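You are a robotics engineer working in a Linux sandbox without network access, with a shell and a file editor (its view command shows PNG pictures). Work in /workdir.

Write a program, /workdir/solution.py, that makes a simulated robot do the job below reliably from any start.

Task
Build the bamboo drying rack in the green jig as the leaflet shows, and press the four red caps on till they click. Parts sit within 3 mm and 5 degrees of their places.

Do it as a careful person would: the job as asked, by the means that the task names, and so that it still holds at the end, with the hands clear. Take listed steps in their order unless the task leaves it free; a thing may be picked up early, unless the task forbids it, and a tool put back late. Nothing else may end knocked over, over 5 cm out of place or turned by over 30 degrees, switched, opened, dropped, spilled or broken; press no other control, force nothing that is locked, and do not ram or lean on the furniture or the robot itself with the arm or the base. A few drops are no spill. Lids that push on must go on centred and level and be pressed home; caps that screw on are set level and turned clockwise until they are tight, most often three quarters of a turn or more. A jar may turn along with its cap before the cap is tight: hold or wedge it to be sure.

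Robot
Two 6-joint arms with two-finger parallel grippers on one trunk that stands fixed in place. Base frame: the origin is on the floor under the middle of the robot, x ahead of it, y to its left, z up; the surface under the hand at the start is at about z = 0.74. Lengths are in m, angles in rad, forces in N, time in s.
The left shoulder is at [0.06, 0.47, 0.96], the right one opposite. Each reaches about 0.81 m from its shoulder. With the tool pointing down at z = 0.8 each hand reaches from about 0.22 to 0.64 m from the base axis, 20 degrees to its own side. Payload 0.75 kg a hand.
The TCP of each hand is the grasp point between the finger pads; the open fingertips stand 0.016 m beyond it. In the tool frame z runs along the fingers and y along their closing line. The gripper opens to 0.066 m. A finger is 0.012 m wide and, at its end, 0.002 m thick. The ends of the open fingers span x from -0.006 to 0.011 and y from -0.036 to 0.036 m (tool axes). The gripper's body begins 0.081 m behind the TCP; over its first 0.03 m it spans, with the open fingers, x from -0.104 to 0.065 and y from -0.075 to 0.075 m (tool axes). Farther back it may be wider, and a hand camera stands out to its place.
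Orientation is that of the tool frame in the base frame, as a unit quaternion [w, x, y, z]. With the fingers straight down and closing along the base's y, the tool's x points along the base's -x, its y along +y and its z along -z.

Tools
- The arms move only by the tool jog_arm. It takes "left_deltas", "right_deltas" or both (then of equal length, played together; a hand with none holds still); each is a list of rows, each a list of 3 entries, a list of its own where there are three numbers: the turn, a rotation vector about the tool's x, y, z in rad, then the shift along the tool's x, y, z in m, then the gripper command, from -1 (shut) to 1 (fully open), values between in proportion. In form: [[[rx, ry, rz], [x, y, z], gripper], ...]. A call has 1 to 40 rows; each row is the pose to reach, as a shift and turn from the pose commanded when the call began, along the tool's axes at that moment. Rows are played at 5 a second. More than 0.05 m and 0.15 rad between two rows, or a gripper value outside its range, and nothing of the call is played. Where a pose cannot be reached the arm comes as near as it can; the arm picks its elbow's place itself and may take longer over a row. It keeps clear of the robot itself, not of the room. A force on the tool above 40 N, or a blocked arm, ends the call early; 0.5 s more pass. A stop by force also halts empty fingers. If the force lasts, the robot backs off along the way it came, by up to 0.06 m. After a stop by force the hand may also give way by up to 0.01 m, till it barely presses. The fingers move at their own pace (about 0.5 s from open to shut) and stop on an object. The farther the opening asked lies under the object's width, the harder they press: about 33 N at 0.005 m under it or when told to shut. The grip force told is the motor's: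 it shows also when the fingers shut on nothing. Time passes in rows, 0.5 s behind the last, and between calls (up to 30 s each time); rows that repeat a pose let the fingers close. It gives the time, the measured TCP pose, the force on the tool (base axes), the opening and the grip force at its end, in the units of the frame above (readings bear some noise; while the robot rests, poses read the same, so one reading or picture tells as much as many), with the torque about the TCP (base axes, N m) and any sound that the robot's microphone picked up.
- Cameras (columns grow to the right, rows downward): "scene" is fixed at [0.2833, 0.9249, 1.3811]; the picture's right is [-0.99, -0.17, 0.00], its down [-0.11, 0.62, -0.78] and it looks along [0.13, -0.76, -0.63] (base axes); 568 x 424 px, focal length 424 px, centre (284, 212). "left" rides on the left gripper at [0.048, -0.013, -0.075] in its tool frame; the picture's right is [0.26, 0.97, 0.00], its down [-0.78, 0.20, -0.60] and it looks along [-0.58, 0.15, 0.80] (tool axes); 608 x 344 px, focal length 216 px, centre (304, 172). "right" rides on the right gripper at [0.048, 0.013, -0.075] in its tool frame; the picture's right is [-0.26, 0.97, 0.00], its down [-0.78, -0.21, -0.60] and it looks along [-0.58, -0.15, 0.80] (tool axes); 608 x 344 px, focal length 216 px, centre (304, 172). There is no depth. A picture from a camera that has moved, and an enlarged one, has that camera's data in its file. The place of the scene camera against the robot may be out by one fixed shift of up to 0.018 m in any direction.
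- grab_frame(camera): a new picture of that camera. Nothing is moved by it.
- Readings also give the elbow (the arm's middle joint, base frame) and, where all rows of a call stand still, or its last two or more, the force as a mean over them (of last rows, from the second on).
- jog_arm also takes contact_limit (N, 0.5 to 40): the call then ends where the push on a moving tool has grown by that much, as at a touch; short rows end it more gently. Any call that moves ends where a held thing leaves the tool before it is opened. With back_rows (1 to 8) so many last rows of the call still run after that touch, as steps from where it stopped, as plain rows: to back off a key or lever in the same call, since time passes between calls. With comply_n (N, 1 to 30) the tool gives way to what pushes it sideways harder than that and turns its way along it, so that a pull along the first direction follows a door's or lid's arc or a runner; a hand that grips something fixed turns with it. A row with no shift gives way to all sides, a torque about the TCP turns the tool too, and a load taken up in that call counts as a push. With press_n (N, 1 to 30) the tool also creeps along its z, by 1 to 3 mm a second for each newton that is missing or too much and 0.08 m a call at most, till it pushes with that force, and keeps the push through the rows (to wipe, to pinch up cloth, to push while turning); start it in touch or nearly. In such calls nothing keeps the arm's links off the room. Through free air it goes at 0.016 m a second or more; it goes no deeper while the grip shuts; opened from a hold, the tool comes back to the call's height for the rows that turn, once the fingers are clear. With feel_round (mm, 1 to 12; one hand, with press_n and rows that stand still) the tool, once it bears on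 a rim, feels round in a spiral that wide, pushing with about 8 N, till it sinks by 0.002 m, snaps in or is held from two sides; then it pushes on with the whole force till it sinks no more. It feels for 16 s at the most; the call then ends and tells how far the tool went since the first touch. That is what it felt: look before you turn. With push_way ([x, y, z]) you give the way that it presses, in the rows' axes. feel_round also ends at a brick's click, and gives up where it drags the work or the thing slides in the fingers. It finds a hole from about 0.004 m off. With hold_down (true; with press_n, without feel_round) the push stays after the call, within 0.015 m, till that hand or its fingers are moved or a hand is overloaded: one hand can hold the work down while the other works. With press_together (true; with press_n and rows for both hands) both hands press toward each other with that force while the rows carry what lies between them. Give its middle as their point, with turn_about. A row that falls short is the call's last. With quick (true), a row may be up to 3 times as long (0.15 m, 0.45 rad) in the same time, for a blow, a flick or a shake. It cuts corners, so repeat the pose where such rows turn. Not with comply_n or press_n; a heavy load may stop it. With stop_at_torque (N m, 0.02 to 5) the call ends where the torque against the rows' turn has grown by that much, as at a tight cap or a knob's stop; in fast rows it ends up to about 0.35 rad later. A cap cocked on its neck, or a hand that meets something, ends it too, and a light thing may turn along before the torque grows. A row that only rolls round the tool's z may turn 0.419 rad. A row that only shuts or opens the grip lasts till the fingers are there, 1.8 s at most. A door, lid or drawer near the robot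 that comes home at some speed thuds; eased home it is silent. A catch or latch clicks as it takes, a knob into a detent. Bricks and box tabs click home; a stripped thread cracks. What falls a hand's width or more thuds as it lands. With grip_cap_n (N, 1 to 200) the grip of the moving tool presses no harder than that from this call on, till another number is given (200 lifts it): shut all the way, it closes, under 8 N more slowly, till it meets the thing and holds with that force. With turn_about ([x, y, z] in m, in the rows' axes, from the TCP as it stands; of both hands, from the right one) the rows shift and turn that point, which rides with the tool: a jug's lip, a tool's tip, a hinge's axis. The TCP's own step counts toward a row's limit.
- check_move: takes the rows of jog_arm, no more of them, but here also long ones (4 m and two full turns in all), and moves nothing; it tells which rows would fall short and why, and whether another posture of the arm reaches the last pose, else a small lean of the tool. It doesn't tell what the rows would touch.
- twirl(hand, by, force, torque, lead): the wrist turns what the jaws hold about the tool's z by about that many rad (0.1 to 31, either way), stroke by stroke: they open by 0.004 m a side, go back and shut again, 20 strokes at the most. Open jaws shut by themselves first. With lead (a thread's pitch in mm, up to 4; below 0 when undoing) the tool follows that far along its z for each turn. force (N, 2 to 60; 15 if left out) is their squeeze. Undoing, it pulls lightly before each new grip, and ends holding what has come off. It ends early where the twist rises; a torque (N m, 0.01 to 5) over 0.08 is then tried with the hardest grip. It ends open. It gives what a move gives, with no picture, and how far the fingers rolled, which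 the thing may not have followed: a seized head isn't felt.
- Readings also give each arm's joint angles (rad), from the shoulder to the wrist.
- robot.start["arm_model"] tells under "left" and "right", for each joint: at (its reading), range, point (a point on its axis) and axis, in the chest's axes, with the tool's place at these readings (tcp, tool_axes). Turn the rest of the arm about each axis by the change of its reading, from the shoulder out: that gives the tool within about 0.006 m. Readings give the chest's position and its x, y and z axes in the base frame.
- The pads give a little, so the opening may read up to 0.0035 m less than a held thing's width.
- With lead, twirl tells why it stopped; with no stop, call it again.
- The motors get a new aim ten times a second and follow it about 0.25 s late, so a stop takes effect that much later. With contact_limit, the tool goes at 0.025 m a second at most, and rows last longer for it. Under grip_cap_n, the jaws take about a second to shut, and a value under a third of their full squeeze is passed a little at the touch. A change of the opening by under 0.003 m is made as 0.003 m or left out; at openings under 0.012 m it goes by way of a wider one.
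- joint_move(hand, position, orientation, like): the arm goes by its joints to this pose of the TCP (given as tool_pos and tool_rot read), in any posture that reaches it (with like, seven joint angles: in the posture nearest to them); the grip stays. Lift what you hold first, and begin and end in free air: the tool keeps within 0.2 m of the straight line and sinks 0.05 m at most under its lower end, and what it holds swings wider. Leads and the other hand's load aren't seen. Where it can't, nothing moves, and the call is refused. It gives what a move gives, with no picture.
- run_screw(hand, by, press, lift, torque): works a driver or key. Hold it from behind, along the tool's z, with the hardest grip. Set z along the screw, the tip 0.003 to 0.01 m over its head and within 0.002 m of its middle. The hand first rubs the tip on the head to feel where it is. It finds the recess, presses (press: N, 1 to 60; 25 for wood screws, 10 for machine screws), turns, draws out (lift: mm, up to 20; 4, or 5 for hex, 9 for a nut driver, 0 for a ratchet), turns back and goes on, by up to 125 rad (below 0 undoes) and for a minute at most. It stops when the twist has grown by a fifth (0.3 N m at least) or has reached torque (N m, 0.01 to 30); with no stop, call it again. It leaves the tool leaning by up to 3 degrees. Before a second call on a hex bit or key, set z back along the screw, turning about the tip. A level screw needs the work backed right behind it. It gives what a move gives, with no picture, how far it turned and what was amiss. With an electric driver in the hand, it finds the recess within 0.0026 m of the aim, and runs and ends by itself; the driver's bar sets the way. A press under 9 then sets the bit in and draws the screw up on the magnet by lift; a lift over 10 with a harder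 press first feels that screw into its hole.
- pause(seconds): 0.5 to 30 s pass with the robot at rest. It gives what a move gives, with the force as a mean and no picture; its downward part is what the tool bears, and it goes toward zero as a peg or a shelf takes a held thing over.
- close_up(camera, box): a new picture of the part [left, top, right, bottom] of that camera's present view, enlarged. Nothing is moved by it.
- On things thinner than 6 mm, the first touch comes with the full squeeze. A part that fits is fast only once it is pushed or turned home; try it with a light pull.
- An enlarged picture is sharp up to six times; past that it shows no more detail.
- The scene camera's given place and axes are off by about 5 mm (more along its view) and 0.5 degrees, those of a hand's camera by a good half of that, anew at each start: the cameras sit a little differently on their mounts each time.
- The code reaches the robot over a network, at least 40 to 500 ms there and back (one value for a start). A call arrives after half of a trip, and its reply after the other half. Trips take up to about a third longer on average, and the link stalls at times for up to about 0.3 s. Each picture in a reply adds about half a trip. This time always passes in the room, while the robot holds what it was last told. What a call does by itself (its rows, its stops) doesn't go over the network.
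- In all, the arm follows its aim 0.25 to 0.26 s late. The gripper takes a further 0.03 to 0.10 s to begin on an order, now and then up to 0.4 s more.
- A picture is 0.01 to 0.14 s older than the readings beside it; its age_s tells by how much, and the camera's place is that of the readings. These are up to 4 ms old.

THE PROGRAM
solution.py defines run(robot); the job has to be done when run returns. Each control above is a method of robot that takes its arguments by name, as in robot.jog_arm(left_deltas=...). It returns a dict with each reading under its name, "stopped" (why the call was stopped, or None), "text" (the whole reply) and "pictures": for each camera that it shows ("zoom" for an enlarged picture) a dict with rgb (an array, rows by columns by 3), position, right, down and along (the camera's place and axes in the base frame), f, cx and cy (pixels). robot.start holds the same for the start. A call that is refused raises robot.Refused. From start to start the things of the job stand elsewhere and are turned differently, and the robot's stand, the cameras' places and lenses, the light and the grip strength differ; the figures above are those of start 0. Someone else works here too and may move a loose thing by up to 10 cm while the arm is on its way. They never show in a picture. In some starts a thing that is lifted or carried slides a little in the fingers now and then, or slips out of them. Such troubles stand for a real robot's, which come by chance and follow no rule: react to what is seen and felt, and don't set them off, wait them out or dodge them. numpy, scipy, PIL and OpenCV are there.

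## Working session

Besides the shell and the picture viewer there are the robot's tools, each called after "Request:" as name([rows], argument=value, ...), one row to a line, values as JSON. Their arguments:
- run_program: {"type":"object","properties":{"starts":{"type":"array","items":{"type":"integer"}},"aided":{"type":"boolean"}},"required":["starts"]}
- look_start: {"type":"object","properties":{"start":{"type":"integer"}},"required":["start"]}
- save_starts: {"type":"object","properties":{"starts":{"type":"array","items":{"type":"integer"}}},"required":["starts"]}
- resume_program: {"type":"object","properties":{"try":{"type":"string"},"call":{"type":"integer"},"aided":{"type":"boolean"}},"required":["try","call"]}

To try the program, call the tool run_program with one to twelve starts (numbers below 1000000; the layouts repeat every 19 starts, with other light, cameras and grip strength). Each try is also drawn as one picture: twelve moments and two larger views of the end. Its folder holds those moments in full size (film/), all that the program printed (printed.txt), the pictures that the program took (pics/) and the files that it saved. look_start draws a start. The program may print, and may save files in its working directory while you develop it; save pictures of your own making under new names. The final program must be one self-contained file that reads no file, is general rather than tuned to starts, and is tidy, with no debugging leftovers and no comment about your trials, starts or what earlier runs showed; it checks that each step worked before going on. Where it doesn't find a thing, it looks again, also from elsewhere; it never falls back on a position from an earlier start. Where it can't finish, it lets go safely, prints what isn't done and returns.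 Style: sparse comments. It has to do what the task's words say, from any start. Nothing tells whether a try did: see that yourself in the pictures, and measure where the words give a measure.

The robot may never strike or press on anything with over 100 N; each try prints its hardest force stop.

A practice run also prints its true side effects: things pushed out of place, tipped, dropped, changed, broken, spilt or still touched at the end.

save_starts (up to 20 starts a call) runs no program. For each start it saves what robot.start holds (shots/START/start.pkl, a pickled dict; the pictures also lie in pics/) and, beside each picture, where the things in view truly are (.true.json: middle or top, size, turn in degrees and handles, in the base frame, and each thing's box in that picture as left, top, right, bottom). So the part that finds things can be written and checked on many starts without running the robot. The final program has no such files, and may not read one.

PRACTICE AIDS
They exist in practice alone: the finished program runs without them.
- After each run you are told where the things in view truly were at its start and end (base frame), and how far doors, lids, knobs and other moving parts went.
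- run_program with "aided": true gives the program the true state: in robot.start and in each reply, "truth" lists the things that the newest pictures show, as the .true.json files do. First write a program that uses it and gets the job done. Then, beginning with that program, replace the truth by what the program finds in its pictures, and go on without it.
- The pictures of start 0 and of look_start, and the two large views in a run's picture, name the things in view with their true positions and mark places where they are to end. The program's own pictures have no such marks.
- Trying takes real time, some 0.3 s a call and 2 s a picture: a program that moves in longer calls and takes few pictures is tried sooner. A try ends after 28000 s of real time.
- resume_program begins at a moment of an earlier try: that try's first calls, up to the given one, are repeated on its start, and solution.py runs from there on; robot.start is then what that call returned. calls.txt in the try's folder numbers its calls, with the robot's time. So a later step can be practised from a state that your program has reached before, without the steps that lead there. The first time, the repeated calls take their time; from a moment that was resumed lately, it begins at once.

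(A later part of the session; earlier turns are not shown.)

```bash
cd /workdir; sed -n 1,183p dev/src/f_calib.py
```

```text
# ---------------------------------------------------------------- looking

FREE_SPREAD = np.r_[[0.03] * 3, [0.1] * 3]
ON_PLATE = np.array([(x, y, 0) for x in np.linspace(-0.09, 0.09, 15) for y in np.linspace(-0.09, 0.09, 15)])
AROUND_PLATE = np.array([(x, y, -PLATE_HEIGHT) for x in np.linspace(-0.14, 0.16, 31) for y in np.linspace(-0.2, 0.2, 41)
                         if abs(x) > 0.125 or abs(y) > 0.165])


def tool_turn(yaw, lean):
    """Fingers down, leaning toward the heading yaw; the hand's camera looks that way too."""
    return rz(yaw) @ ry(-lean) @ DOWN


class Eyes:
    """Finds the jig, calibrates both arms on it and chooses where to look from."""

    def __init__(self, robot):
        self.robot = robot
        self.arms = {hand: Arm(robot, hand) for hand in HANDS}
        self.table = 0.74
        self.jig = None
        self.sightings = []

    def nearest_arm(self, point):
        return min(self.arms.values(), key=lambda arm: norm(arm.shoulder - point))

    def park(self, arm):
        spot = arm.shoulder + [0.24, arm.side * 0.02, 0.1]
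        if norm(arm.tool[:3, 3] - spot) > 0.04:
            self.travel(arm, pose(tool_turn(-arm.side * 0.7, 0), spot), self.table + 0.16)

    def take_over(self, arm):
        self.park(self.arms["right" if arm.hand == "left" else "left"])

    def travel(self, arm, goal, height, pace=0.035):
        """Moves to the goal, no lower than the height on the way."""
        here, goals = arm.tool, []
        if norm(goal[:2, 3] - here[:2, 3]) > 0.03 or norm(rotvec(goal[:3, :3] @ here[:3, :3].T)) > 0.3:
            goals = [arm.raised(T, height) for T in (here, goal) if T[2, 3] < height - 0.005]
        arm.move(*goals, goal, pace=pace)

    def viewpoint(self, arm, target, yaw, lean, distance, sight):
        """The tool pose from which the camera sees the target in that direction, or None."""
        R = tool_turn(yaw, lean)
        T = pose(R, target - R @ (unit(np.array(sight)) * distance + arm.mount[:3, 3]))
        if T[2, 3] < self.table + 0.11 or not 0.2 < T[0, 3] < self.jig[0, 3] + 0.16 or arm.side * T[1, 3] < -0.12:
            return None
        return T if arm.posture(T) is not None and arm.stretch(T) < arm.span - 0.02 else None

    def frame(self, arm, points, margin=14):
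        """A picture enlarged on the points."""
        first = self.robot.start["pictures"][arm.hand]
        size = np.array(first["rgb"].shape[1::-1])
        X = apply(inv(arm.tool @ arm.lens()), points)
        X = X[X[:, 2] > 0.02]
        if not len(X):
            return arm.picture()
        uv = first["f"] * X[:, :2] / X[:, 2:] + [first["cx"], first["cy"]]
        lo, hi = np.clip(uv.min(0) - margin, 0, size), np.clip(uv.max(0) + margin, 0, size)
        share = max(((hi - lo) / size).max(), 0.2)
        if share > 0.9:
            return arm.picture()
        lo = np.clip((lo + hi - share * size) / 2, 0, size * (1 - share))
        return arm.picture(np.r_[lo, lo + share * size])

    def spot_jig(self, view):
        """How well and where the view shows the plate, whatever its colour cast."""
        found = []
        for view.tint in TINTS:
            chart = Chart((0.0, -0.9), (1.0, 1.8), self.table + PLATE_HEIGHT, 0.008)
            chart.add(view)
            score, turned = chart.rectangles(chart.evidence(PLATE), 0.23, 0.31, 0.03, np.arange(-90, 90, 3) * DEG)
            at = np.unravel_index(score.argmax(), score.shape)
            found.append((score[at], pose(rz(turned[at]), chart.points[at])))
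        return max(found, key=lambda f: f[0])

    def find_jig(self):
        best = 0.3
        for arm in self.arms.values():
            for y in (0.15, 0.35, 0):
                self.take_over(arm)
                self.travel(arm, pose(DOWN, (0.3, arm.side * y, self.table + 0.33)), self.table + 0.2)
                score, T = self.spot_jig(arm.picture())
                trace("spot", score, T)
                if score > best:
                    best, self.jig = score, T
                if best > 0.5:
                    return
        if self.jig is None:
            raise Missing("the green jig was not found")

    def sight_jig(self, view, guess, reaches):
        """Measures the jig's pose in the view, and the camera's colour cast on its plate and the table around it."""
        colour = view.sample(apply(guess, ON_PLATE)).clip(1)
        if len(colour) < 30:
            return None
        view.tint = PLATE_COLOUR / np.median(colour / colour[:, 1:2], axis=0)
        fit = Fit(JIG, guess, [view], FREE_SPREAD, reaches=reaches)
        if fit.share < 0.6 or fit.support < 100:
            return None
        colour = view.sample(apply(fit.T, AROUND_PLATE)) * view.tint + 8
        if len(colour) > 100:
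            view.tint[0] *= np.clip(TABLE_REDNESS / np.median(colour[:, 0] / colour[:, 1]), 0.95, 1.05)
        floor = np.diag(np.r_[[0.15 * MM] * 3, [0.03 * DEG] * 3] ** 2)
        return view, inv(view.T) @ fit.T, np.linalg.cholesky(np.linalg.inv(fit.covariance + floor)).T

    def adjust(self):
        """Solves for the jig's pose and both arms' errors from all sightings."""
        arms = list(self.arms.values())

        def unpack(v):
            cals = {arm.hand: CAL_MEAN + CAL_SPREAD * v[4 + 16 * i:20 + 16 * i] for i, arm in enumerate(arms)}
            return pose(rz(v[3] / 100), v[:3] / 100), cals

        def misses(v):
            jig, cals = unpack(v)
            out = [v[4:]]
            for view, seen, weight in self.sightings:
                cal = cals[view.arm.hand]
                e = weight @ untwist(inv(jig) @ view.tool(cal) @ view.arm.lens(cal) @ seen)
                out.append(e * (1 + e @ e / 25) ** -0.25)
            return np.concatenate(out)

        v = np.concatenate([100 * self.jig[:3, 3], [100 * heading(self.jig)]]
                           + [(arm.cal - CAL_MEAN) / CAL_SPREAD for arm in arms])
        result = least_squares(misses, v, max_nfev=8, ftol=1e-3)
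        self.jig, cals = unpack(result.x)
        for arm in arms:
            arm.cal = cals[arm.hand]
            arm.tint = np.median([view.tint for view, *_ in self.sightings if view.arm is arm] or [arm.tint], axis=0)
        self.table = self.jig[2, 3] - PLATE_HEIGHT
        trace("adjust", self, result)

    def calibration_poses(self, arm, count):
        random = np.random.default_rng(0)
        options = []
        for _ in range(1500):
            yaw, lean = -arm.side * random.uniform(-0.6, 2.0), random.uniform(-0.45, 0.6)
            target = apply(self.jig, np.r_[random.uniform(-0.04, 0.04, 2), 0])
            distance, sight = random.uniform(0.22, 0.55), (-0.42, random.uniform(-0.1, 0.1), 0.9)
            T = self.viewpoint(arm, target, yaw, lean, distance, sight)
            if T is not None:
                options.append((T, arm.posture(T) * [2, 1.5, 1.5, 1.5, 1, 0.7], norm(T[:3, 3] - target)))
            if len(options) == 120:
                break
        if not options:
            raise Trouble("the jig is out of sight")
        chosen = [min(options, key=lambda o: abs(o[2] - 0.3) + norm(rotvec(o[0][:3, :3] @ DOWN)) / 5)]
        while len(chosen) < count:
            chosen.append(max(options, key=lambda o: min(norm(o[1] - c[1]) for c in chosen) / (0.15 + o[2])))
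        tour = [chosen.pop(0)]
        while chosen:
            tour.append(chosen.pop(int(np.argmin([norm(c[1] - tour[-1][1]) for c in chosen]))))
        return [T for T, _, _ in tour]

    def calibrate(self):
        corners = np.array([(x, y, 0) for x in (-0.115, 0.115) for y in (-0.155, 0.155)])
        views = []
        for arm in sorted(self.arms.values(), key=lambda a: norm(a.shoulder - self.jig[:3, 3])):
            self.take_over(arm)
            seen = 0
            for T in self.calibration_poses(arm, 12):
                self.travel(arm, T, self.table + 0.12)
                view = self.frame(arm, apply(self.jig, corners), 14 if seen > 1 else 45)
                views.append(view)
                sighting = self.sight_jig(view, self.jig, (12, 6, 3, 1.5)) if seen else None
                sighting = sighting or self.sight_jig(view, self.spot_jig(view)[1], (25, 15, 8, 4, 2, 1.5))
                if sighting:
                    self.sightings.append(sighting)
                    seen += 1
                    if seen in (1, 2, 4, 7):
                        self.adjust()
            if seen < 4:
                raise Trouble(f"the {arm.hand} camera could not make out the jig")
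        self.adjust()
        for view in views:
            view.update()
        self.sightings = [s for s in (self.sight_jig(view, self.jig, (3, 1.5)) for view in views) if s]
        self.adjust()
        for arm in self.arms.values():
            arm.fingers = arm.fingers @ shift(*fingertips([view for view in views if view.arm is arm], arm.lens()))
```

```bash
cd /workdir; cat dev/src/i_build.py | sed -n 1,320p
```

```text
# ---------------------------------------------------------------- handling

# How far above its seat a part first meets what guides it in, and how far from its middle those guides are.
ENTRY = {"foot": 0.006, "rail": 0.036, "slat": 0.008, "cover": 0.02, "cap": 0.012}
GUIDE_X = {"rail": HOLE_X, "slat": DOWEL_X, "cover": HOLE_X, "cap": 0.0}
# A part that stops higher than this above its seat has not entered.
STUCK = {"rail": 0.008, "slat": 0.004, "cover": 0.0045, "cap": 0.008}
RUN_UP = 0.018
PINCH = TIP - [0, 0, 0.005]
PUSH = (0, 0.25, 0.5, 0.75, 1, 1, 1, 1, 1, 0.67, 0.33, 0, 0)
SWINGS = np.array([1, 1, -1, -1, 1, 1, -1, -1, 0]) * 1.2 * DEG
# A foot goes in with one corner first: that corner's x, y and z in mm, roll and pitch in degrees, push and weight in N.
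SLIDE = [(-2.5, -2.5, 1.5, 12, 2.3, 0, 0), (1.5, 1.5, 0, 12, 2.3, 0, 1.5), (1.5, 1.5, 0, 12, 1, 3.5, 2.5),
         (1, 1.5, 0, 0, 0, 2.5, 5), (0, 0, 0, 0, 0, 0, 4)]
# How a part may lie off between the pads: held firmly, pivoted, slid, and held by a dowel or by its corners.
FIRM = np.array([1.2 * MM, 0.5 * MM, 1 * MM, 1.2 * DEG, 0.7 * DEG, 0.4 * DEG])
PIVOTED = np.array([1.2 * MM, 0.5 * MM, 1.2 * MM, 1.2 * DEG, 6 * DEG, 0.4 * DEG])
SLID = np.array([10 * MM, 0.6 * MM, 4 * MM, 2 * DEG, 4 * DEG, 0.5 * DEG])
ASKEW = np.array([5 * MM, 5 * MM, 4 * MM, 12 * DEG, 6 * DEG, 4 * DEG])
CAP_HELD = [np.array([2.5 * MM, 0.4 * MM, 2.5 * MM, DEG, pitch * DEG, 0.4 * DEG]) for pitch in (0.7, 15)]
COCKED = np.cos(8 * DEG)
SEARCH = np.array([(0, 0), (1, 1), (-1, -1), (0, 0), (1, -1), (-1, 1)]) * MM


def clicked(arm):
    return max(arm.heard.rfind("snap"), arm.heard.rfind("click")) > arm.heard.rfind("pop")


def pinched(part, held, gap):
    """The pose in the hand, centred between the pads and squared up to them."""
    x, _, z = apply(inv(held), PINCH)
    if part.kind == "cap" or part.kind == "foot" and gap < 0.015:
        pinch, closing = [round(x / DOWEL_X) * DOWEL_X, 0, z], held[1, :3] * [1, 1, 0]
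    else:
        pinch, closing = [x, 0, part.shape.height / 2], held[1, :3] * [0, 1, abs(held[1, 2]) > 0.15]
    R = rot(np.cross(held[:3, :3] @ unit(closing), [0, 1, 0])) @ held[:3, :3]
    return pose(R, apply(held, pinch) * [1, 0, 1] - R @ pinch)


class Builder(Planner):
    """Takes, carries and seats the parts."""

    def __init__(self, robot):
        super().__init__(robot)
        self.held = None
        self.origin = None
        self.search = cycle(SEARCH)
        self.play = 1.2 * MM

    def target(self, kind, seat):
        """The seat, moved to suit the parts under it as they really lie."""
        T = self.jig @ seat
        if kind == "foot":
            return T
        if kind == "slat":
            guides = [apply(rail.T, [k * NOTCH_PITCH, 0, 0.008]) for rail in self.placed("rail") for k in range(-2, 3)]
        else:
            guides = [apply(foot.T, [x, 0, 0.05]) for foot in self.placed("foot") for x in (-DOWEL_X, DOWEL_X)]
        local = apply(inv(T), guides)
        if kind == "cap":
            return T @ shift(*local[norm(local[:, :2], axis=1).argmin(), :2])
        a, b = sorted(local[np.abs(local[:, 1]) < 0.02, :2].tolist())
        x, y = np.mean([a, b], axis=0)
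        return T @ pose(rz(np.arctan2(b[1] - a[1], b[0] - a[0])), (x / 2 if kind == "slat" else x, y, 0))

    def lower(self, arm, goal, entry=0.0, within=None):
        """Steers down to the entry above the goal, and lingers there until it is within so much sideways.

        Ends at a touch; returns the height that is left."""
        free, lingered, asked, last = 0.8 + 1.2 / norm(arm.tool[:2, 3] - arm.shoulder[:2]), 0, 0.0, None
        for _ in range(60):
            tool = arm.tool
            miss, turn = goal[:3, 3] - tool[:3, 3], rotvec(goal[:3, :3] @ tool[:3, :3].T)
            left = -miss[2]
            trace("lower", arm, miss, turn, free)
            if asked and last[0] - left > 0.7 * asked:
                free = max(free, min(arm.force[2], free + 0.7))
                arm.note_trail(last[1])
            elif arm.force[2] > free + (6 if last is None else 2.5):
                break
            aligned = within is None or lingered > 6 or norm(miss[:2]) + 0.07 * abs(turn[2]) < within
            if left < entry + 0.5 * MM or within and aligned and left < entry + 3 * MM:
                break
            asked, last = min(np.clip((left - entry) / 3, 1.5 * MM, 6 * MM), left + 0.3 * MM), (left, arm.q)
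            if not aligned and left < entry + 4 * MM:
                asked, lingered = 0, lingered + 1
            asked += np.clip(-arm.lag, 0, 4 * MM)
            arm.nudge(np.r_[0.6 * miss[:2], -asked], 0.6 * turn * (norm(turn) > 0.23 * DEG))
        return left

    def sink(self, arm, goal):
        """Goes straight down until it bears on something; returns the height that is left above the goal."""
        firm, last = 4 + 1.2 / norm(arm.tool[:2, 3] - arm.shoulder[:2]), np.inf
        for _ in range(20):
            left = arm.tool[2, 3] - goal[2, 3]
            trace("lower", arm, goal[:3, 3] - arm.tool[:3, 3], np.zeros(3), firm)
            if left < 0 or arm.force[2] > firm + 6 * (last - left > 1.5 * MM):
                break
            arm.nudge([0, 0, -np.clip(left / 2, 3 * MM, 6 * MM)])
            last = left
        return left

    def slide(self, arm, goal):
        """Steers sideways to the goal."""
        way = unit((goal - arm.tool)[:3, 3] * [1, 1, 0])
        arm.take_up(way)
        for _ in range(12):
            miss = (goal - arm.tool)[:3, 3] * [1, 1, 0]
            trace("lower", arm, goal[:3, 3] - arm.tool[:3, 3], np.zeros(3), 1)
            if miss @ way < 0.3 * MM:
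                break
            arm.nudge(0.5 * miss + 0.2 * MM * way)

    def draw_out(self, arm, goal):
        """Steers straight up to the goal, turning evenly on the way."""
        if norm((goal - arm.tool)[:2, 3]) > 1.5 * MM:
            self.slide(arm, goal)
        arm.take_up((0, 0, 1))
        for _ in range(30):
            miss = goal[:3, 3] - arm.tool[:3, 3]
            trace("lower", arm, miss, np.zeros(3), 0)
            if miss[2] < 0:
                break
            turn = rotvec(goal[:3, :3] @ arm.tool[:3, :3].T)
            arm.nudge(np.r_[0.6 * miss[:2], 3 * MM], turn * min(0.5, 4 * MM / miss[2]))

    def stir(self, arm, part, rim, held):
        """Bears lightly on the rim and circles wider and wider. Tells whether both ends dropped in, and the hold."""
        arm.nudge([0, 0, (rim - arm.tool @ held)[2, 3] - MM], rows=2)
        start, push = arm.command, arm.yielding(np.array([0, 0, -2.5]))
        out = unit((start[:3, 3] - arm.shoulder) * [1, 1, 0])
        axes = np.array([5 * MM * out, np.cross([0, 0, 9 * MM], out)])
        level = (rim @ inv(held))[2, 3]
        for lap in range(7):
            path = []
            for i, swing in enumerate(SWINGS * (part.kind != "cap")):
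                t = lap + (i + 1) / len(SWINGS)
                step = min(t / 5, 1) * np.array([np.cos(np.pi * t), np.sin(np.pi * t)]) @ axes
                path.append(moved(start, min(t, 1) * push + np.r_[step[:2], -0.5 * MM * t, 0, 0, swing]))
            arm.play(path)
            trace("peck", part.kind, "stirred", arm.tool[2, 3] - level)
            if arm.tool[2, 3] < level - 3.5 * MM:
                held = self.in_hand(arm, part, arm.picture())
                T = inv(rim) @ arm.tool @ held
                tilt = GUIDE_X[part.kind] * abs(T[2, 0])
                trace("peck", part.kind, "high end", T[2, 3] + tilt)
                if part.kind == "cap" and T[2, 2] < COCKED or tilt > 6 * MM and T[2, 3] + tilt > -2 * MM:
                    break
                if T[2, 3] + tilt < -2 * MM:
                    return True, held
        return False, held

    def check_hold(self, arm):
        if arm.gap < 0.003:
            raise Trouble(f"the {arm.hand} hand is empty")

    def check_place(self, arm, part):
        """Makes sure, from close by, that the part still lies where it was measured, and refines that."""
        view, shape, round_part = arm.picture(), part.shape, part.kind == "cap"
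        others = nearby(self.things(part), part.T)
        spread = as_it_lies(np.array([0.0025 if round_part else 0.001, 0.0025, 0.001, 0.02, 0.005, 0.01]), part.T)
        fit = Fit(shape, part.T, [view], spread, others, (5, 3, 1.5))
        colours = resemblance([view], crest(shape, fit.T), shape.material, (shape, fit.T), [])[1]
        colour, bare = colours[shape.material], colours[TABLE]
        if part.kind == "foot":
            colour, bare = max(colour, resemblance([view], shape.pegs, DOWEL, (shape, fit.T), [])[1][DOWEL], 0.3), 0
        off = (apply(fit.T, shape.core) - apply(part.T, shape.core)) * [1, 1, 0]
        gone = fit.share + colour < 0.75 or bare > 0.12 and fit.share < 0.88
        trace("pregrasp", part, fit, bare, colour)
        if not round_part:
            off -= np.outer(off @ part.T[:3, 0], part.T[:3, 0])
            slid = slid_along(view, shape, fit, others)
            if slid is not fit:
                gone, part.T = True, slid.T
        if gone or norm(off, axis=1).max() > 0.006:
            raise Trouble(f"a {part.kind} has been moved")
        part.T = shift(*off.mean(0)) @ part.T

    def rise(self, arm):
        arm.take_up((0, 0, 1))
        arm.move(shift(z=0.03) @ arm.tool, arm.raised(arm.tool, self.clear_height), pace=0.02)

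    def bring(self, arm, goal):
        """Carries what the hand holds to the goal, well above the dowels; a foot held by its dowel hangs low."""
        self.travel(arm, goal, self.clear_height + (0.055 if 0.003 < arm.gap < 0.015 else 0.015))

    def grasp(self, part, way):
        arm = way.arm
        self.take_over(arm)
        self.failed.append(as_gripped(part) @ way.grip)
        for arm.opening in (way.opening, 2 * part.shape.bounds[1, 1] + 0.007):
            self.travel(arm, shift(z=0.03 + part.shape.height / 2) @ as_gripped(part) @ way.grip, self.clear_height)
            self.check_place(arm, part)
            if self.lower(arm, as_gripped(part) @ way.grip) < 0.004:
                break
        else:
            raise Trouble(f"the fingers did not get round a {part.kind}")
        self.check_place(arm, part)
        arm.set_fingers(0)
        self.check_hold(arm)
        self.held, self.origin = pinched(part, inv(arm.tool) @ part.T, arm.gap), None
        trace("picked", arm, part, self.held)
        self.failed[-1] = way.end @ way.grip

    def pick(self, part, way):
        self.grasp(part, way)
        self.origin = way.arm.tool
        self.rise(way.arm)

    def in_hand(self, arm, part, view):
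        """Measures how the part lies between the fingers."""
        self.check_hold(arm)
        tool = view.tool()
        turn = pose(rz(np.arctan2(-self.held[1, 0], self.held[1, 1]) * (part.kind == "cap")))
        guess, others = tool @ self.held @ turn, nearby(self.things(part), tool)
        askew = part.kind != "cap" and (arm.gap < 0.015 or abs(self.held[1, 2]) > 0.15)
        pivot = apply(inv(guess) @ tool, PINCH)
        fit = firm = Fit(part.shape, guess, [view], FIRM, others, (4, 2, 1), pivot=pivot)
        trace("in_hand", "in_hand", fit, guess)
        wide, tilts = (12, 8, 4, 2, 1), (-4 * DEG, 4 * DEG) if part.kind in ("rail", "cover") else ()
        tries = [(ASKEW if askew else PIVOTED, wide, guess, 0.05)]
        tries += [(PIVOTED, (4, 2, 1), guess @ pose(ry(tilt), pivot) @ shift(*-pivot), 0.05) for tilt in tilts]
        tries += [(SLID, wide, guess @ shift(x), 0.2) for x in (0, -0.008, 0.008)]
        for spread, reaches, start, gain in tries:
            if fit.share + gain > 0.98:
                break
            loose = Fit(part.shape, guess, [view], spread, others, reaches, start, pivot=pivot)
            trace("in_hand", "   try %.0f" % (spread[0] * 1e3), loose, guess)
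            if loose.share > fit.share + gain and loose.support > fit.support + 4:
                fit = loose
                trace("in_hand", "LOOSE %.0f" % (spread[0] * 1e3), fit, guess)
        if fit.share < 0.35:
            raise Trouble(f"a {part.kind} has shifted in the hand")
        T = fit.T
        if part.kind == "cap":
            T = self.cap_in_hand(arm, shift(*apply(T, pivot) - apply(guess, pivot)) @ guess, pivot)
        held = inv(tool) @ T @ inv(turn)
        if fit is not firm or part.kind == "cap":
            self.held = pinched(part, held, arm.gap)
        return held

    def cap_in_hand(self, arm, guess, pivot):
        """Only an enlarged picture tells how near the camera a cap is, and whether it has turned between the pads."""
        cap = SHAPES["cap"]
        view = self.frame(arm, apply(guess, np.vstack([circle(0, 0.0095, z)[0] for z in (0, cap.height)])), 10)
        straight, turned = (Fit(cap, guess, [view], spread, reaches=(4, 2, 1), pivot=pivot) for spread in CAP_HELD)
        trace("in_hand", "   cap", straight, guess)
        trace("in_hand", "   cap turned", turned, guess)
        fit = turned if (inv(guess) @ turned.T)[2, 2] < COCKED and turned.share > straight.share - 0.05 else straight
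        return fit.T if fit.share > 0.6 else guess

    def let_go(self, arm, opening):
        self.failed.pop()
        arm.set_fingers(opening)
        self.rise(arm)

    def lay_down(self, part, way):
        arm = way.arm
        self.bring(arm, shift(z=0.07) @ way.end @ way.grip)
        held = self.in_hand(arm, part, arm.picture())
        flat = rolled(held, part.shape, -roll_of(way.end @ way.grip @ held)) if part.kind in THIN else held
        goal = way.end @ inv(flat)
        arm.move(shift(z=0.03) @ goal, pace=0.02)
        self.lower(arm, goal, 0.003)
        self.sink(arm, shift(z=-0.014) @ goal)
        part.T = arm.tool @ flat
        part.T[2, 3] = part.T[2, 3] if part.kind in THIN else way.end[2, 3]
        arm.take_up()
        self.let_go(arm, way.opening)

    def topple(self, part, way):
        """Sets a part that has tipped over on an edge, past its balance, and draws the fingers away."""
        arm, goal = way.arm, way.end @ toppling(part, way.turns) @ way.grip
        self.bring(arm, shift(z=0.05) @ goal)
        self.check_hold(arm)
        self.lower(arm, goal, 0.003)
        self.sink(arm, shift(z=-0.002) @ goal)
        arm.take_up()
        arm.set_fingers(arm.gap + 0.008)
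        arm.move(arm.tool @ shift(z=-0.025), pace=0.005)
        self.let_go(arm, arm.opening)
        part.T = lying(way.end, part.shape, quarters(part.T) - way.turns)

    def sight(self, arm, part):
        """One picture tells how the part lies in the hand and by how much its seat lies off."""
        view = arm.picture()
        held = self.in_hand(arm, part, view)
        off = self.anchor(view, part, held=[(part.shape, view.tool() @ held)])
        trace("anchor", off, self.jig, part, view.tool() @ held)
        return held, off

    def tipped(self, end, held, signs):
        corner = signs * [SHAPES["foot"].length / 2, HALF_WIDTH, 0]
        return [end @ shift(*corner + signs * at * MM) @ pose(ry(signs[0] * pitch * DEG) @ rx(-signs[1] * roll * DEG))
                @ shift(*-corner) @ inv(held) for *at, roll, pitch, _, _ in SLIDE]

    def slide_in(self, arm, part, end, held):
        """Sets one corner of a foot into the pocket, slides it up to the walls and lays it flat."""
        corners = [np.array([1 if inv(held)[0, 3] > 0 else -1, side, 1]) for side in (-1, 1)]
        corner = min(corners, key=lambda signs: arm.effort(self.tipped(end, held, signs)[0]))
        arm.move(shift(z=0.006 + RUN_UP) @ self.tipped(end, held, corner)[0], pace=0.015)
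        held, off = self.sight(arm, part)
        path = self.tipped(off @ end, held, corner)
        self.lower(arm, path[0])
        self.origin = None
        toward = unit((path[1] - path[0])[:3, 3] * [1, 1, 0])
        for T, (*_, push, weight) in zip(path[1:], SLIDE[1:]):
            arm.glide(arm.motor_pose(T, push * toward - [0, 0, weight])[0], (0.25, 0.5, 0.75, 1, 1))
            trace("slide", arm, T)
        return inv(off) @ arm.tool @ held

    def press(self, arm, goal):
        """Pushes straight down, harder and harder, till the cap clicks.

        Each push begins and ends in one call, since nothing is heard between calls."""
        for push in (9, 13, 17, 22, 27, 32):
            if clicked(arm) or arm.tool[2, 3] < goal[2, 3] - 3 * MM:
                break
```

```bash
cd /workdir; cat dev/src/i_build.py | sed -n 320,601p
```

```text
                break
            T = shift(z=arm.tool[2, 3] - goal[2, 3]) @ goal
            rest, pushed = (arm.motor_pose(T, [0, 0, -force])[0] for force in (2, push))
            arm.play([rest @ twist(untwist(inv(rest) @ pushed) * t) for t in PUSH])
            trace("press", arm, goal)

    def insert(self, arm, part, end, held):
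        """Lowers the part into its seat; where it stays on the rim, lifts it and tries again."""
        kind, entry, origin = part.kind, ENTRY[part.kind], self.origin
        arm.heard = ""
        for aside in (np.zeros(2), next(self.search), next(self.search)):
            above = shift(z=entry + RUN_UP) @ end @ inv(held)
            arm.move(shift(z=0.02) @ above, above, pace=0.01)
            held, off = self.sight(arm, part)
            seat = off @ end
            aside = aside - 0.4 * MM * unit(arm.tool[:2, 3] - arm.shoulder[:2])
            self.lower(arm, shift(*aside) @ seat @ inv(held), entry + 0.5 * MM, MM)
            self.origin = None
            entered, held = self.stir(arm, part, shift(z=entry) @ seat, held)
            goal = shift(z=2 * MM * (kind == "cover")) @ seat @ inv(held)
            if entered:
                arm.take_up((0, 0, -1))
                left = self.lower(arm, goal, 1 * MM)
                if left > (4 if kind == "cap" else 2) * MM:
                    left = self.sink(arm, goal)
                trace("peck", kind, "in", left)
                entered = left < STUCK[kind]
                if kind == "cap":
                    arm.take_up()
                    held = self.in_hand(arm, part, arm.picture())
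                    T = inv(seat) @ arm.tool @ held
                    entered = entered and T[2, 2] > COCKED and norm(T[:2, 3]) < 5 * MM
            if entered or clicked(arm):
                if kind == "cap":
                    self.press(arm, goal)
                return inv(off) @ arm.tool @ held
            self.draw_out(arm, shift(z=entry + 2 * MM) @ arm.tool if kind == "cap" else shift(z=entry + 6 * MM) @ goal)
            self.origin = origin
        raise Trouble(f"a {kind} did not go in")

    def centre(self, arm, part, end):
        """Slides a slat along its notches to the middle."""
        held = inv(arm.tool) @ part.T
        for left in range(4, -1, -1):
            arm.take_up()
            miss = (end - arm.tool @ held)[:3, 3] @ end[:3, 0]
            trace("lower", arm, miss * end[:3, 0], np.zeros(3), 2)
            if not left or abs(miss) < 0.7 * MM:
                break
            self.slide(arm, shift(*miss * end[:3, 0]) @ arm.tool)
        return arm.tool @ held

    def fit_in(self, part, way, seat):
        arm = way.arm
        self.bring(arm, shift(z=ENTRY[part.kind] + 0.05) @ way.end @ inv(self.held))
        held = self.in_hand(arm, part, arm.picture())
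        part.T = (self.slide_in if part.kind == "foot" else self.insert)(arm, part, way.end, held)
        if part.kind == "slat":
            part.T = self.centre(arm, part, way.end)
        else:
            arm.take_up()
        trace("seated", arm, part, way.end)
        self.let_go(arm, min(way.opening, 0.04))
        if part.kind == "cap" and clicked(arm):
            part.seat = seat

    def press_home(self, arm, part, target):
        """Presses with the shut fingertips on a cap that stands on its dowel; tells whether it is home."""
        tools = target @ shift(z=0.013) @ grips("cap")[0]
        goal = tools[(grips("cap")[1] + arm.effort(tools)).argmin()]
        self.take_over(arm)
        arm.opening, arm.heard = 0, ""
        self.travel(arm, shift(z=0.03) @ goal, self.clear_height)
        self.lower(arm, goal)
        self.press(arm, goal)
        self.rise(arm)
        if not clicked(arm):
            self.measure(part, self.views_of(arm, part))
        return clicked(arm) or norm((part.T - target)[:3, 3]) < 4 * MM

    def sits(self, part, seat, lengthwise=3.5 * MM):
        T = inv(self.jig @ seat) @ part.T
        x, y, z = np.abs(T[:3, 3])
        half = part.shape.length / 2
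        highest = T[2, 3] + half * abs(T[2, 0]) + HALF_WIDTH * abs(T[2, 1])
        return x < lengthwise and max(y + half * abs(T[1, 0]), z, highest) < 3.5 * MM

    def refine(self, part, guess, views):
        """Fits a part that is known to lie flat in its seat."""
        spread = np.array([(3 if part.kind == "slat" else 0.7) * MM, 0.7 * MM, 0.2 * MM, 0.002, 0.001, 0.004])
        others = nearby(self.things(part), guess)
        part.T = Fit(part.shape, guess, views, spread, others, (2, 1), part.T, 0.2 * MM).T

    def judge(self, part, seat, views):
        """Measures a part that lies at the seat; it counts as placed if it sits there."""
        left_at, part.seat = part.T, None
        part.T = target = min(variants(part.kind, self.target(part.kind, seat)), key=lambda T: norm(T - left_at))
        self.measure(part, views, left_at, slack=0.35 * MM)
        if self.sits(part, seat):
            self.refine(part, target, views)
            if part.kind != "slat" or abs((inv(target) @ part.T)[0, 3]) < self.play:
                part.seat = seat
        trace("verify", self, part, seat)

    def follow_guides(self, views):
        """Feet and rails have some play, so they are measured again."""
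        for part in self.placed("foot") + self.placed("rail"):
            self.refine(part, part.T, views)

    def verify(self, arm, part, seat):
        views = self.views_of(arm, part)
        for view in views:
            self.anchor(view, part)
        self.judge(part, seat, views)
        if part.placed and part.kind in ("rail", "slat", "cover"):
            self.follow_guides(views)

    def review(self):
        """Looks the rack over; a slat or a top part that has left its seat counts as loose again."""
        placed = [part for kind in SHAPES for part in self.placed(kind)]
        if not placed:
            return
        arm, views = self.nearest_arm(self.jig[:3, 3]), []
        for side in (-1, 1):
            half = [(x, side * y, 0.03) for x in np.linspace(-0.1, 0.1, 6) for y in np.linspace(0, 0.135, 4)]
            views += self.look_twice(arm, apply(self.jig, half), -side * self.jig[:3, 1], 0.22)
        for view in views:
            self.anchor(view, *placed)
        self.follow_guides(views)
        kind = placed[-1].kind if self.open_seats() else "slat"
        for part in self.placed(kind) if kind != "cap" else ():
            with suppress(Trouble):
                self.judge(part, part.seat, views)

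    def choose(self, kind, target):
        """The part to take next, and the way if it can go straight to the target."""
        def rank(way, part):
            tried = sum(norm((T - part.T)[:2, 3]) < 0.015 for T in self.dead_ends)
            return way.cost if way else 100 + tried + norm(part.middle - target[:3, 3])

        for wide in (None, False, True):
            if wide is not None:
                self.survey(wide, [(kind, target)])
            if self.loose(kind):
                parts = [part for part in self.loose(kind) if overlap(target, part.T, kind)] or self.loose(kind)
                return min(((self.direct(part, target), part) for part in parts), key=lambda pair: rank(*pair))
        raise Missing(f"no {kind} was found")

    def step(self, kind, seat):
        """Brings one part a step nearer to the seat."""
        target = self.target(kind, seat)
        way, part = self.choose(kind, target)
        arm = way.arm if way else self.nearest_arm(part.middle)
        if kind != "cap" and norm(part.T[:3, 3] - target[:3, 3]) < 0.005:
            self.verify(arm, part, seat)
        else:
            self.measure(part, self.views_of(arm, part, heading(part.T @ way.grip) + np.pi if way else None))
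        if kind == "cap" and norm(part.T[:2, 3] - target[:2, 3]) < 0.008 and self.press_home(arm, part, target):
            part.T, part.seat = target, seat
        if part.placed:
            return
        way = self.direct(part, target, self.grip_costs(part))
        trace("way", part, way, "direct")
        if way and kind == "slat" and self.sits(part, seat, 0.012):
            self.grasp(part, way)
            part.T = self.centre(way.arm, part, way.end)
            self.let_go(way.arm, min(way.opening, 0.04))
        elif kind == "slat" and self.placed("cover"):
            raise Missing("a slat is out of place under the covers")
        elif way:
            self.dead_ends.clear()
            self.pick(part, way)
            self.fit_in(part, way, seat)
        else:
            self.pass_on(part, target)
        if way and kind != "cap":
            self.verify(way.arm, part, seat)

    def draw(self, part, way):
        self.grasp(part, way)
        if part.kind == "cap":
            way.arm.move(way.end @ way.grip, pace=0.005)
        part.T = pose(rz(heading(way.end)), np.r_[way.end[:2, 3], part.T[2, 3]])
        self.let_go(way.arm, way.opening)

    def pass_on(self, part, target):
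        way = self.way_out(part) or self.way_in(part)
        trace("way", part, way, "aside")
        if way:
            return self.draw(part, way)
        if abs(roll_of(part.T)) < 12 * DEG:
            self.dead_ends.append(part.T)
        way = self.detour(part, target, self.grip_costs(part))
        trace("way", part, way, "relay")
        if way is None:
            raise Trouble(f"a {part.kind} is out of reach")
        self.pick(part, way)
        (self.topple if quarters(part.T) else self.lay_down)(part, way)

    def fetch_ahead(self):
        """Brings near those caps that the rack would put out of reach."""
        for part in self.loose("cap") * 3:
            if self.carry(part, part.T, variants("cap", part.T), later=True):
                continue
            try:
                self.measure(part, self.views_of(self.nearest_arm(part.middle), part))
                self.pass_on(part, self.jig @ SEATS[-1][1])
            except Trouble as trouble:
                print(f"Trouble: {trouble}.")
                self.free_hands()

    def free_hands(self):
        """Puts back what is still held, unless it has entered its seat; opens both hands and raises them."""
        for arm in self.arms.values():
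            for attempt in range(4):
                try:
                    if arm.opening == 0 and arm.gap > 0.003 and self.origin is not None and attempt < 2:
                        self.bring(arm, shift(z=0.04) @ self.origin)
                        self.lower(arm, self.origin)
                    if arm.opening == 0:
                        arm.set_fingers(0.04)
                    if arm.tool[2, 3] < self.clear_height - 0.02:
                        arm.nudge([0, 0, self.clear_height - arm.command[2, 3]], rows=8)
                    break
                except Trouble as trouble:
                    print(f"Trouble: {trouble}.")

    def open_seats(self, count=None):
        return [(kind, seat) for kind, seat in SEATS[:count] if not any(part.seat is seat for part in self.parts)]

    def fill(self, count):
        """Fills the first so many seats in their order."""
        tries, lost = Counter(), False
        while self.open_seats(count):
            kind, seat = self.open_seats(count)[0]
            tries[id(seat)] += 1
            if tries[id(seat)] > 12:
                raise Missing(f"a {kind} could not be seated")
            try:
                if lost:
                    self.free_hands()
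                    self.review()
                    self.survey(expected=[(kind, self.jig @ seat)])
                lost = False
                self.step(*self.open_seats(count)[0])
            except Trouble as trouble:
                print(f"Trouble: {trouble}.")
                lost = True

    def persist(self, action):
        for _ in range(3):
            try:
                return action()
            except Trouble as trouble:
                print(f"Trouble: {trouble}.")
                self.free_hands()
        return action()

    def build(self):
        for action in (self.find_jig, self.calibrate, self.survey, self.fetch_ahead):
            self.persist(action)
        for count in (sum(kind in ("foot", "rail", "slat") for kind, _ in SEATS), len(SEATS)):
            for self.play in np.array([1.3, 1.6, 1.9, 2.2]) * MM:
                self.fill(count)
                self.persist(self.review)
                if not self.open_seats(count):
                    break
        self.fill(len(SEATS))


def run(robot):
    builder = Builder(robot)
    try:
        builder.build()
    except (Trouble, Missing, ValueError) as trouble:
        print(f"Stopped: {trouble}.")
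        builder.free_hands()
    for arm in builder.arms.values():
        with suppress(Trouble):
            builder.park(arm)
    left = [kind for kind, _ in builder.open_seats()]
    print(f"Not in place: {', '.join(left)}." if left else "The rack is built.")
```

```bash
cd /workdir; cat dev/src/b_arm.py; cat dev/tail.py | head -60
```

```text
# ---------------------------------------------------------------- arms

JOINTS = [0, 1, 3, 4, 5, 6]
OPEN = 0.066
STIFFNESS = np.array([43, 265, 227, 10, 37, 10])
FRICTION = np.array([0, 0.007, 0.007, 0, 0.002, 0])
# The range used of each joint (elbow up, wrist bent down), and the margins kept from its two ends.
USED = np.array([(-9, 9), (-9, 9), (0.15, 9), (-1.6, 1.6), (0.08, 9), (-9, 9)])
MARGINS = np.array([(0.1, 0.1), (0.1, 0.03), (0.15, 0.12), (0.15, 0.15), (0.14, 0.12), (0.1, 0.1)])
# Joint offsets, sag per joint torque, camera mount: expected value and spread.
CAL_MEAN = np.r_[np.zeros(6), np.array([0.02, 0.02, 0.1, 0.15]) * DEG, np.zeros(6)]
CAL_SPREAD = np.r_[np.array([0.7, 0.7, 0.7, 2, 2.5, 5]) * DEG, np.array([0.04, 0.04, 0.2, 0.2]) * DEG,
                   [3 * MM] * 3, [0.35 * DEG] * 3]


class Arm:
    """One arm. Poses are true ones: the readings, corrected by the calibration."""

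    def __init__(self, robot, hand):
        start = robot.start
        model = start["arm_model"][hand]
        chest = pose(np.array(start["chest axes"]).T, start["chest position"])
        self.robot, self.hand = robot, hand
        self.side = 1 if hand == "left" else -1
        self.q0 = np.array(model["at"])[JOINTS]
        self.limits = np.clip(np.array(model["range"])[JOINTS], USED[:, :1], USED[:, 1:])
        self.points = apply(chest, np.array(model["point"])[JOINTS])
        self.axes = unit(np.array(model["axis"])[JOINTS] @ chest[:3, :3].T)
        self.tool0 = pose(square(chest[:3, :3] @ np.array(model["tool_axes"]).T), apply(chest, model["tcp"]))
        self.shoulder = self.points[1]
        self.wrist = apply(inv(self.tool0), self.points[4])
        self.span = norm(self.points[2] - self.points[1]) + norm(self.points[4] - self.points[2])
        self.mount = inv(self.tool0) @ camera_pose(start["pictures"][hand])
        self.cal = CAL_MEAN.copy()
        self.fingers = np.eye(4)
        self.opening = OPEN
        self.heard = ""
        self.tint = np.ones(3)
        self.trail = np.zeros(6)
        self.read(start)
        self.command = self.fk(self.q)

    def chain(self, q):
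        T, points, axes = np.eye(4), [], []
        for point, axis, angle in zip(self.points, self.axes, q - self.q0):
            points.append(T[:3, :3] @ point + T[:3, 3])
            axes.append(T[:3, :3] @ axis)
            R = rot(axis * angle)
            T = T @ pose(R, point - R @ point)
        return T @ self.tool0, np.array(points), np.array(axes)

    def fk(self, q):
        return self.chain(q)[0]

    def linearise(self, q, goal):
        T, points, axes = self.chain(q)
        J = np.vstack([np.cross(axes, T[:3, 3] - points).T, axes.T])
        return J, np.r_[goal[:3, 3] - T[:3, 3], rotvec(goal[:3, :3] @ T[:3, :3].T)]

    def solve(self, goal, q):
        for _ in range(30):
            J, e = self.linearise(q, goal)
            if np.abs(e).max() < 1e-6:
                break
            step = np.linalg.solve(J.T @ J + 1e-6 * np.eye(6), J.T @ e)
            q = q + step * min(1, 0.4 / np.abs(step).max())
        return q, np.abs(e).max() < 1e-4

    def stretch(self, T):
        return norm(apply(T, self.wrist) - self.shoulder)

    def effort(self, T):
        """How awkward the tool poses are; infinite where they, or the poses above them, are out of reach."""
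        out = T[..., :3, :3] @ self.wrist + T[..., :3, 3] - self.shoulder
        level = norm(out[..., :2], axis=-1)
        stretch = np.hypot(level, np.maximum(np.abs(out[..., 2]), np.abs(out[..., 2] + 0.08)))
        aside = np.abs(wrap(np.arctan2(-T[..., 1, 0], -T[..., 0, 0]) - np.arctan2(out[..., 1], out[..., 0])))
        forearm = np.arctan2(out[..., 2], level) - np.arccos(np.minimum(norm(out, axis=-1) / self.span, 1))
        bent = (T[..., :2, 2] * out[..., :2]).sum(-1) / level * np.sin(forearm) - T[..., 2, 2] * np.cos(forearm)
        cost = (np.maximum(stretch - 0.53, 0) / 0.045) ** 2 + (aside / 2.2) ** 4 + np.maximum(0.3 - bent, 0) / 0.1
        return np.where((stretch < self.span - 0.013) & (level > 0.21) & (aside < 2.8) & (bent > 0.05), cost, np.inf)

    def posture(self, T, care=1.0):
        """Joint angles that keep that share of the margins, or None."""
        T = T @ inv(self.fingers)
        if not 0.2 < self.stretch(T) < self.span - 0.004 - 0.004 * care:
            return None
        w, w0 = apply(T, self.wrist) - self.shoulder, self.points[4] - self.shoulder
        swing = wrap(np.arctan2(w[1], w[0]) - np.arctan2(w0[1], w0[0]))
        q = self.q0.copy()
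        q[0] += swing * self.axes[0, 2]
        q[5] = wrap(q[5] + (heading(T) - heading(self.tool0) - swing) * np.sign(self.axes[5, 2]))
        q, found = self.solve(T, q)
        q[5] = wrap(q[5])
        room = ((q - self.cal[:6])[:, None] - self.limits) * [1, -1]
        return q if found and (room > care * MARGINS).all() else None

    def raised(self, T, height):
        """The pose above T at that height, or as near to it as the arm reaches."""
        out = unit((T[:3, 3] - self.shoulder) * [1, 1, 0])
        for aside in (0, -0.01, 0.01, -0.02, 0.02, -0.04, 0.04):
            above = shift(*out[:2] * aside, height - T[2, 3]) @ T
            if self.posture(above) is not None:
                return above
        return T

    def load(self, q):
        """Rough gravity torque on the four joints that sag."""
        T, points, axes = self.chain(q)
        torque = np.zeros(6)
        for at, weight, last in (((points[1] + points[2]) / 2, 7.8, 2), ((points[2] + points[4]) / 2, 6.9, 3),
                                 ((points[4] + T[:3, 3]) / 2, 8.8, 6)):
            torque[:last] += (axes * np.cross(at - points, [0, 0, -weight])).sum(1)[:last]
        return torque[1:5]

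    def bend(self, load, cal):
        return cal[:6] + np.r_[0, cal[6:10] * load, 0]

    def lens(self, cal=None):
        return inv(self.fingers) @ self.mount @ twist((self.cal if cal is None else cal)[10:])

    @property
    def tool(self):
        return self.fk(self.q + self.bend(self.load(self.q), self.cal)) @ self.fingers

    @property
    def lag(self):
        """How far the tool stands above its command."""
        return self.fk(self.q)[2, 3] - self.command[2, 3]

    def read(self, reply):
        h = self.hand
        q = np.array(reply[h + "_joint angles"])[JOINTS]
        J, e = self.linearise(q, pose(quat_matrix(reply[h + "_tool_rot"]), reply[h + "_tool_pos"]))
        w = np.repeat([1e-4, 7e-4], 3) ** -2
        self.q = q + np.linalg.solve(J.T @ (J * w[:, None]) + np.eye(6) / 8e-4 ** 2, J.T @ (w * e))
        self.gap = reply[h + "_finger_gap"]
        self.force = np.array(reply[h + "_wrist_force"])
        self.heard += " ".join(line for line in reply["text"].splitlines() if line.startswith(("sound", "heard")))

    def call(self, control, **arguments):
        try:
            return getattr(self.robot, control)(**arguments)
        except self.robot.Refused as refusal:
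            raise Trouble(f"{control} was refused ({refusal})") from refusal

    def play(self, path):
        """Plays motor poses as rows."""
        for i in range(0, len(path), 40):
            grip = float(np.clip(2 * self.opening / OPEN - 1, -1, 1))
            steps = [untwist(inv(self.command) @ T).round(7) for T in path[i:i + 40]]
            rows = [[s[3:].tolist(), s[:3].tolist(), grip] for s in steps]
            reply = self.call("jog_arm", **{self.hand + "_deltas": rows})
            self.read(reply)
            trace("jog", self, reply)
            self.command = self.command @ twist(steps[-1])
            astray = norm(rotvec(self.command[:3, :3].T @ self.fk(self.q)[:3, :3])) > 0.3
            if reply["stopped"] or astray or "out of reach" in reply["text"]:
                trace("short", self, reply, path)
                self.command = self.fk(self.q)
                raise Trouble(f"the {self.hand} arm stopped" if reply["stopped"] else "a pose is out of reach")
        trace("played", self, reply, path)

    def motor_pose(self, T, force=(0, 0, 0)):
        """The pose to command so that the tool stands at T and pushes with that force."""
        q = self.posture(T, -0.3)
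        if q is None:
            raise Trouble("a pose is out of reach")
        q = q - self.bend(self.load(q), self.cal) + force @ self.linearise(q, T)[0][:3] / STIFFNESS
        return self.fk(q), q

    def between(self, A, B, spin, n):
        """Poses on the way: the wrist swings round the shoulder while the tool keeps its tilt and height."""
        a, b = apply(A, self.wrist) - self.shoulder, apply(B, self.wrist) - self.shoulder
        swing = wrap(np.arctan2(b[1], b[0]) - np.arctan2(a[1], a[0]))
        rest = rotvec(rz(-spin) @ B[:3, :3] @ A[:3, :3].T)
        most = max(norm(a), norm(b), self.span - 0.015)
        path = []
        for t in np.arange(1, n + 1) / n:
            R = rz(t * spin) @ rot(t * rest) @ A[:3, :3]
            out = rz(t * swing) @ (a + t * (rz(-swing) @ b - a))
            out[2] = A[2, 3] + t * (B[2, 3] - A[2, 3]) + R[2] @ self.wrist - self.shoulder[2]
            out[:2] *= min(1, np.sqrt(most ** 2 - out[2] ** 2) / norm(out[:2]))
            path.append(pose(R, self.shoulder + out - R @ self.wrist))
        return path

    def route(self, goals, pace):
        path, A, qa = [], self.command, self.q
        for goal in goals:
            B, qb = self.motor_pose(goal)
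            spin = (qb - qa)[[0, 5]] @ np.sign(self.axes[[0, 5], 2])
            spin += wrap(heading(B) - heading(A) - spin)
            rough = [A] + self.between(A, B, spin, 12)
            steps = np.array([untwist(inv(S) @ T) for S, T in zip(rough, rough[1:])])
            rows = max(norm(steps[:, :3], axis=1).max() / pace, norm(steps[:, 3:], axis=1).max() / min(0.125, 5 * pace))
            path += self.between(A, B, spin, int(12 * rows) + 1)
            A, qa = B, qb
        return path

    def move(self, *goals, pace=0.03):
        path = self.route(goals, pace)
        self.play(path + path[-1:])

    def nudge(self, step, turn=(0, 0, 0), rows=1):
        self.play([moved(self.command, np.r_[step, turn] * t) for t in np.arange(1, rows + 1) / rows])

    def friction(self):
        return FRICTION + [0, 0.0007 * self.load(self.q)[0], 0, 0, 0, 0]

    def note_trail(self, before):
        """Learns, from a free step that began at these angles, how far the joints stand off their command."""
        step = self.q - before
        trail = self.solve(self.command, self.q)[0] - self.q - np.sign(step) * self.friction()
        self.trail += 0.7 * (trail - self.trail) * ((np.abs(step) > 7e-4) | (FRICTION == 0))

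    def take_up(self, way=(0, 0, 0)):
        """Sheds all load and takes up the joints' friction, so that the tool sets off straight along the way."""
        turns = np.linalg.solve(self.linearise(self.q, self.command)[0], np.r_[way, 0, 0, 0])
        self.glide(self.fk(self.q + self.trail + np.sign(turns) * self.friction()), (0.5, 1, 1))

    def glide(self, B, shares):
        self.play([self.command @ twist(untwist(inv(self.command) @ B) * t) for t in shares])

    def yielding(self, force):
        """The shift and turn of the command that make the tool push with that force."""
        J = self.linearise(self.q, self.command)[0]
        return J @ (force @ J[:3] / STIFFNESS)

    def set_fingers(self, opening):
        self.opening = opening
        self.play([self.command] * 3)

    def picture(self, box=None):
        if box is None:
            reply = self.call("grab_frame", camera=self.hand)
        else:
            reply = self.call("close_up", camera=self.hand, box=[int(v) for v in box])
        return View(next(iter(reply["pictures"].values())), self)



import pickle, time, traceback, sys
np.set_printoptions(precision=1,suppress=True,linewidth=200)
DBG=dict(t=0,n=0,views=[],fits=[],stop=None)
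JIG.name='jig'
for _k,_s in SHAPES.items(): _s.name=_k
def log(*a):
    DBG.setdefault('f',open('log.txt','a')).write('%6.1f #%d '%(DBG['t'],DBG['n'])+' '.join(str(x) for x in a)+'\n'); DBG['f'].flush()
def six(T):
    v=untwist(T); return '%s mm %s deg'%(v[:3]*1e3,v[3:]/DEG)
def where(T): return '%s yaw %.1f roll %.1f pitch %.1f'%(T[:3,3]*1e3,heading(T)/DEG,roll_of(T)/DEG,np.arcsin(T[2,0])/DEG)
KIND={'dowelled foot':'foot','notched rail':'rail','green cover strip':'cover','bamboo slat':'slat','dowel cap':'cap'}
def compare(what,part,T):
    if not DBG.get('truth'): return
    c=apply(T,[0,0,{'foot':.027}.get(part.kind,part.shape.height/2)])
    DBG.setdefault('cmp',[]).append((DBG['n'],what,part.kind,c,heading(T),[(t['centre'],t['yaw']) for t in DBG['truth'] if KIND.get(t['name'])==part.kind]))
def trace(kind,*a):
    if kind=='view':
        a[0].n=DBG['n']; DBG['views'].append(a[0])
    elif kind=='fit':
        f=a[0]; f.id=len(DBG['fits'])
        DBG['fits'].append(dict(T=f.T,share=f.share,pieces=[(s.name,o) for s,o in a[1]],views=[(v.n,v.T,v.f,v.centre) for v in a[2]],matches=[m[1].astype(np.float32) for m in a[3]],errors=a[4]))
    elif kind=='jog':
        r=a[1]; DBG['t']=r['t']
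        extra=[l for l in r['text'].splitlines() if not l.startswith(('left_','right_','chest','t:'))]
        if r['stopped'] or any('sound' in l or 'click' in l or 'thud' in l or 'hear' in l for l in extra): log('TEXT',r['stopped'],extra)
    elif kind in('played','short'):
        arm,r,path=a; DBG.setdefault('joints',[]).append((DBG['n'],arm.hand,arm.solve(arm.command,arm.q)[0],arm.q,arm.trail.copy(),arm.load(arm.q),arm.gap,sys._getframe(2).f_code.co_name+'/'+sys._getframe(3).f_code.co_name+'/'+sys._getframe(4).f_code.co_name,arm.tool)); d=untwist(inv(arm.command)@arm.fk(arm.q))
        if kind=='short' or (norm(d[:3])>0.03 and len(path)>3) or norm(d[3:])>0.08:
            log('OFF',arm.hand,six(inv(arm.command)@arm.fk(arm.q)),'q',arm.q.round(2).tolist(),'rows',len(path),[l for l in r['text'].splitlines() if not l.startswith(('left_','right_','chest','t:'))])
            DBG.setdefault('paths',{})[DBG['n']]=path
    elif kind=='adjust':
        e,r=a
        if len(e.sightings)>19: log('adjust',len(e.sightings),'cost %.0f'%r.cost,where(e.jig),*[(x.cal[:6]/DEG) for x in e.arms.values()])
    elif kind=='tips': log('tips',a[0]*1e3,len(a[1].fun),'%.2f'%np.median(abs(a[1].fun)))
    elif kind=='confirm': log('confirm',a[0],'fit',a[1].id,where(a[1].T),'share %.2f shown %.2f colour %.2f'%(a[1].share,a[2],a[3]))
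    elif kind=='spot': log('spot %.2f'%a[0],where(a[1]))
    elif kind=='slid':
        b=max([f for f in a[1] if f.support>a[0].support],key=lambda f:f.share,default=None)
        if b: log('slid %.2f/%d > %.2f/%d @%.0f fit %d'%(a[0].share,a[0].support,b.share,b.support,(inv(a[0].T)@b.T)[0,3]*1e3,b.id))
    elif kind=='hollow': log('  hollow %.0f %.0f'%a)
    elif kind=='survey': log('SURVEY',{k:len(a[0].loose(k)) for k in SHAPES})
    elif kind=='lower': log('  lower',a[1]*1e3,(a[2]/DEG).round(2).tolist(),'lag %.1f free %.1f'%(a[0].lag*1e3,a[3]),'F',a[0].force)
    elif kind=='wiggle': log('  wiggle',a[2]*1e3,six(inv(a[1])@a[0].tool),'lag %.1f'%(a[0].lag*1e3))
    elif kind=='slide': log('  slide',(a[0].tool[:3,3]-a[1][:3,3])*1e3,rotvec(a[0].tool[:3,:3]@a[1][:3,:3].T)/DEG,'lag %.1f'%(a[0].lag*1e3),'F',a[0].force)
    elif kind=='seated': log('seated',a[1].kind,where(inv(a[2])@a[1].T),'lag %.1f'%(a[0].lag*1e3))
    elif kind=='peck': log('PECK',a[0],a[1],'left %.1f'%(a[2]*1e3))
    elif kind=='press': log('  press',(a[0].tool[:3,3]-a[1][:3,3])*1e3,'lag %.1f'%(a[0].lag*1e3),'F',a[0].force,'gap %.1f'%(a[0].gap*1e3),a[0].heard)
    elif kind=='pregrasp': log('pregrasp fit',a[1].id,six(inv(a[0].T)@a[1].T),'share %.2f shown %.2f colour %.2f'%(a[1].share,a[2],a[3]))
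    elif kind=='picked': log('picked',a[1].kind,'gap %.1f'%(a[0].gap*1e3))
    elif kind=='in_hand': log(a[0],'fit',a[1].id,six(inv(a[2])@a[1].T),'share %.2f n %d'%(a[1].share,a[1].support))
    elif kind=='anchor':
        log('anchor',six(inv(a[1])@a[0]@a[1])); compare('sight',a[2],inv(a[0]@a[1])@a[3])
    elif kind=='verify':
        log('VERIFY',a[1].kind,a[1].placed,where(inv(a[0].jig@a[2])@a[1].T)); compare('verify',a[1],inv(a[0].jig)@a[1].T)
    elif kind=='way':
        w=a[1]
        if w: log('WAY',a[2],a[0].kind,where(a[0].T),w.arm.hand,'cost %.1f'%w.cost,'lean %.0f'%(np.arccos(-w.grip[2,2])/DEG),'at',w.grip[:3,3]*1e3,'open',w.opening,'->',where(w.end))
_print=print
```

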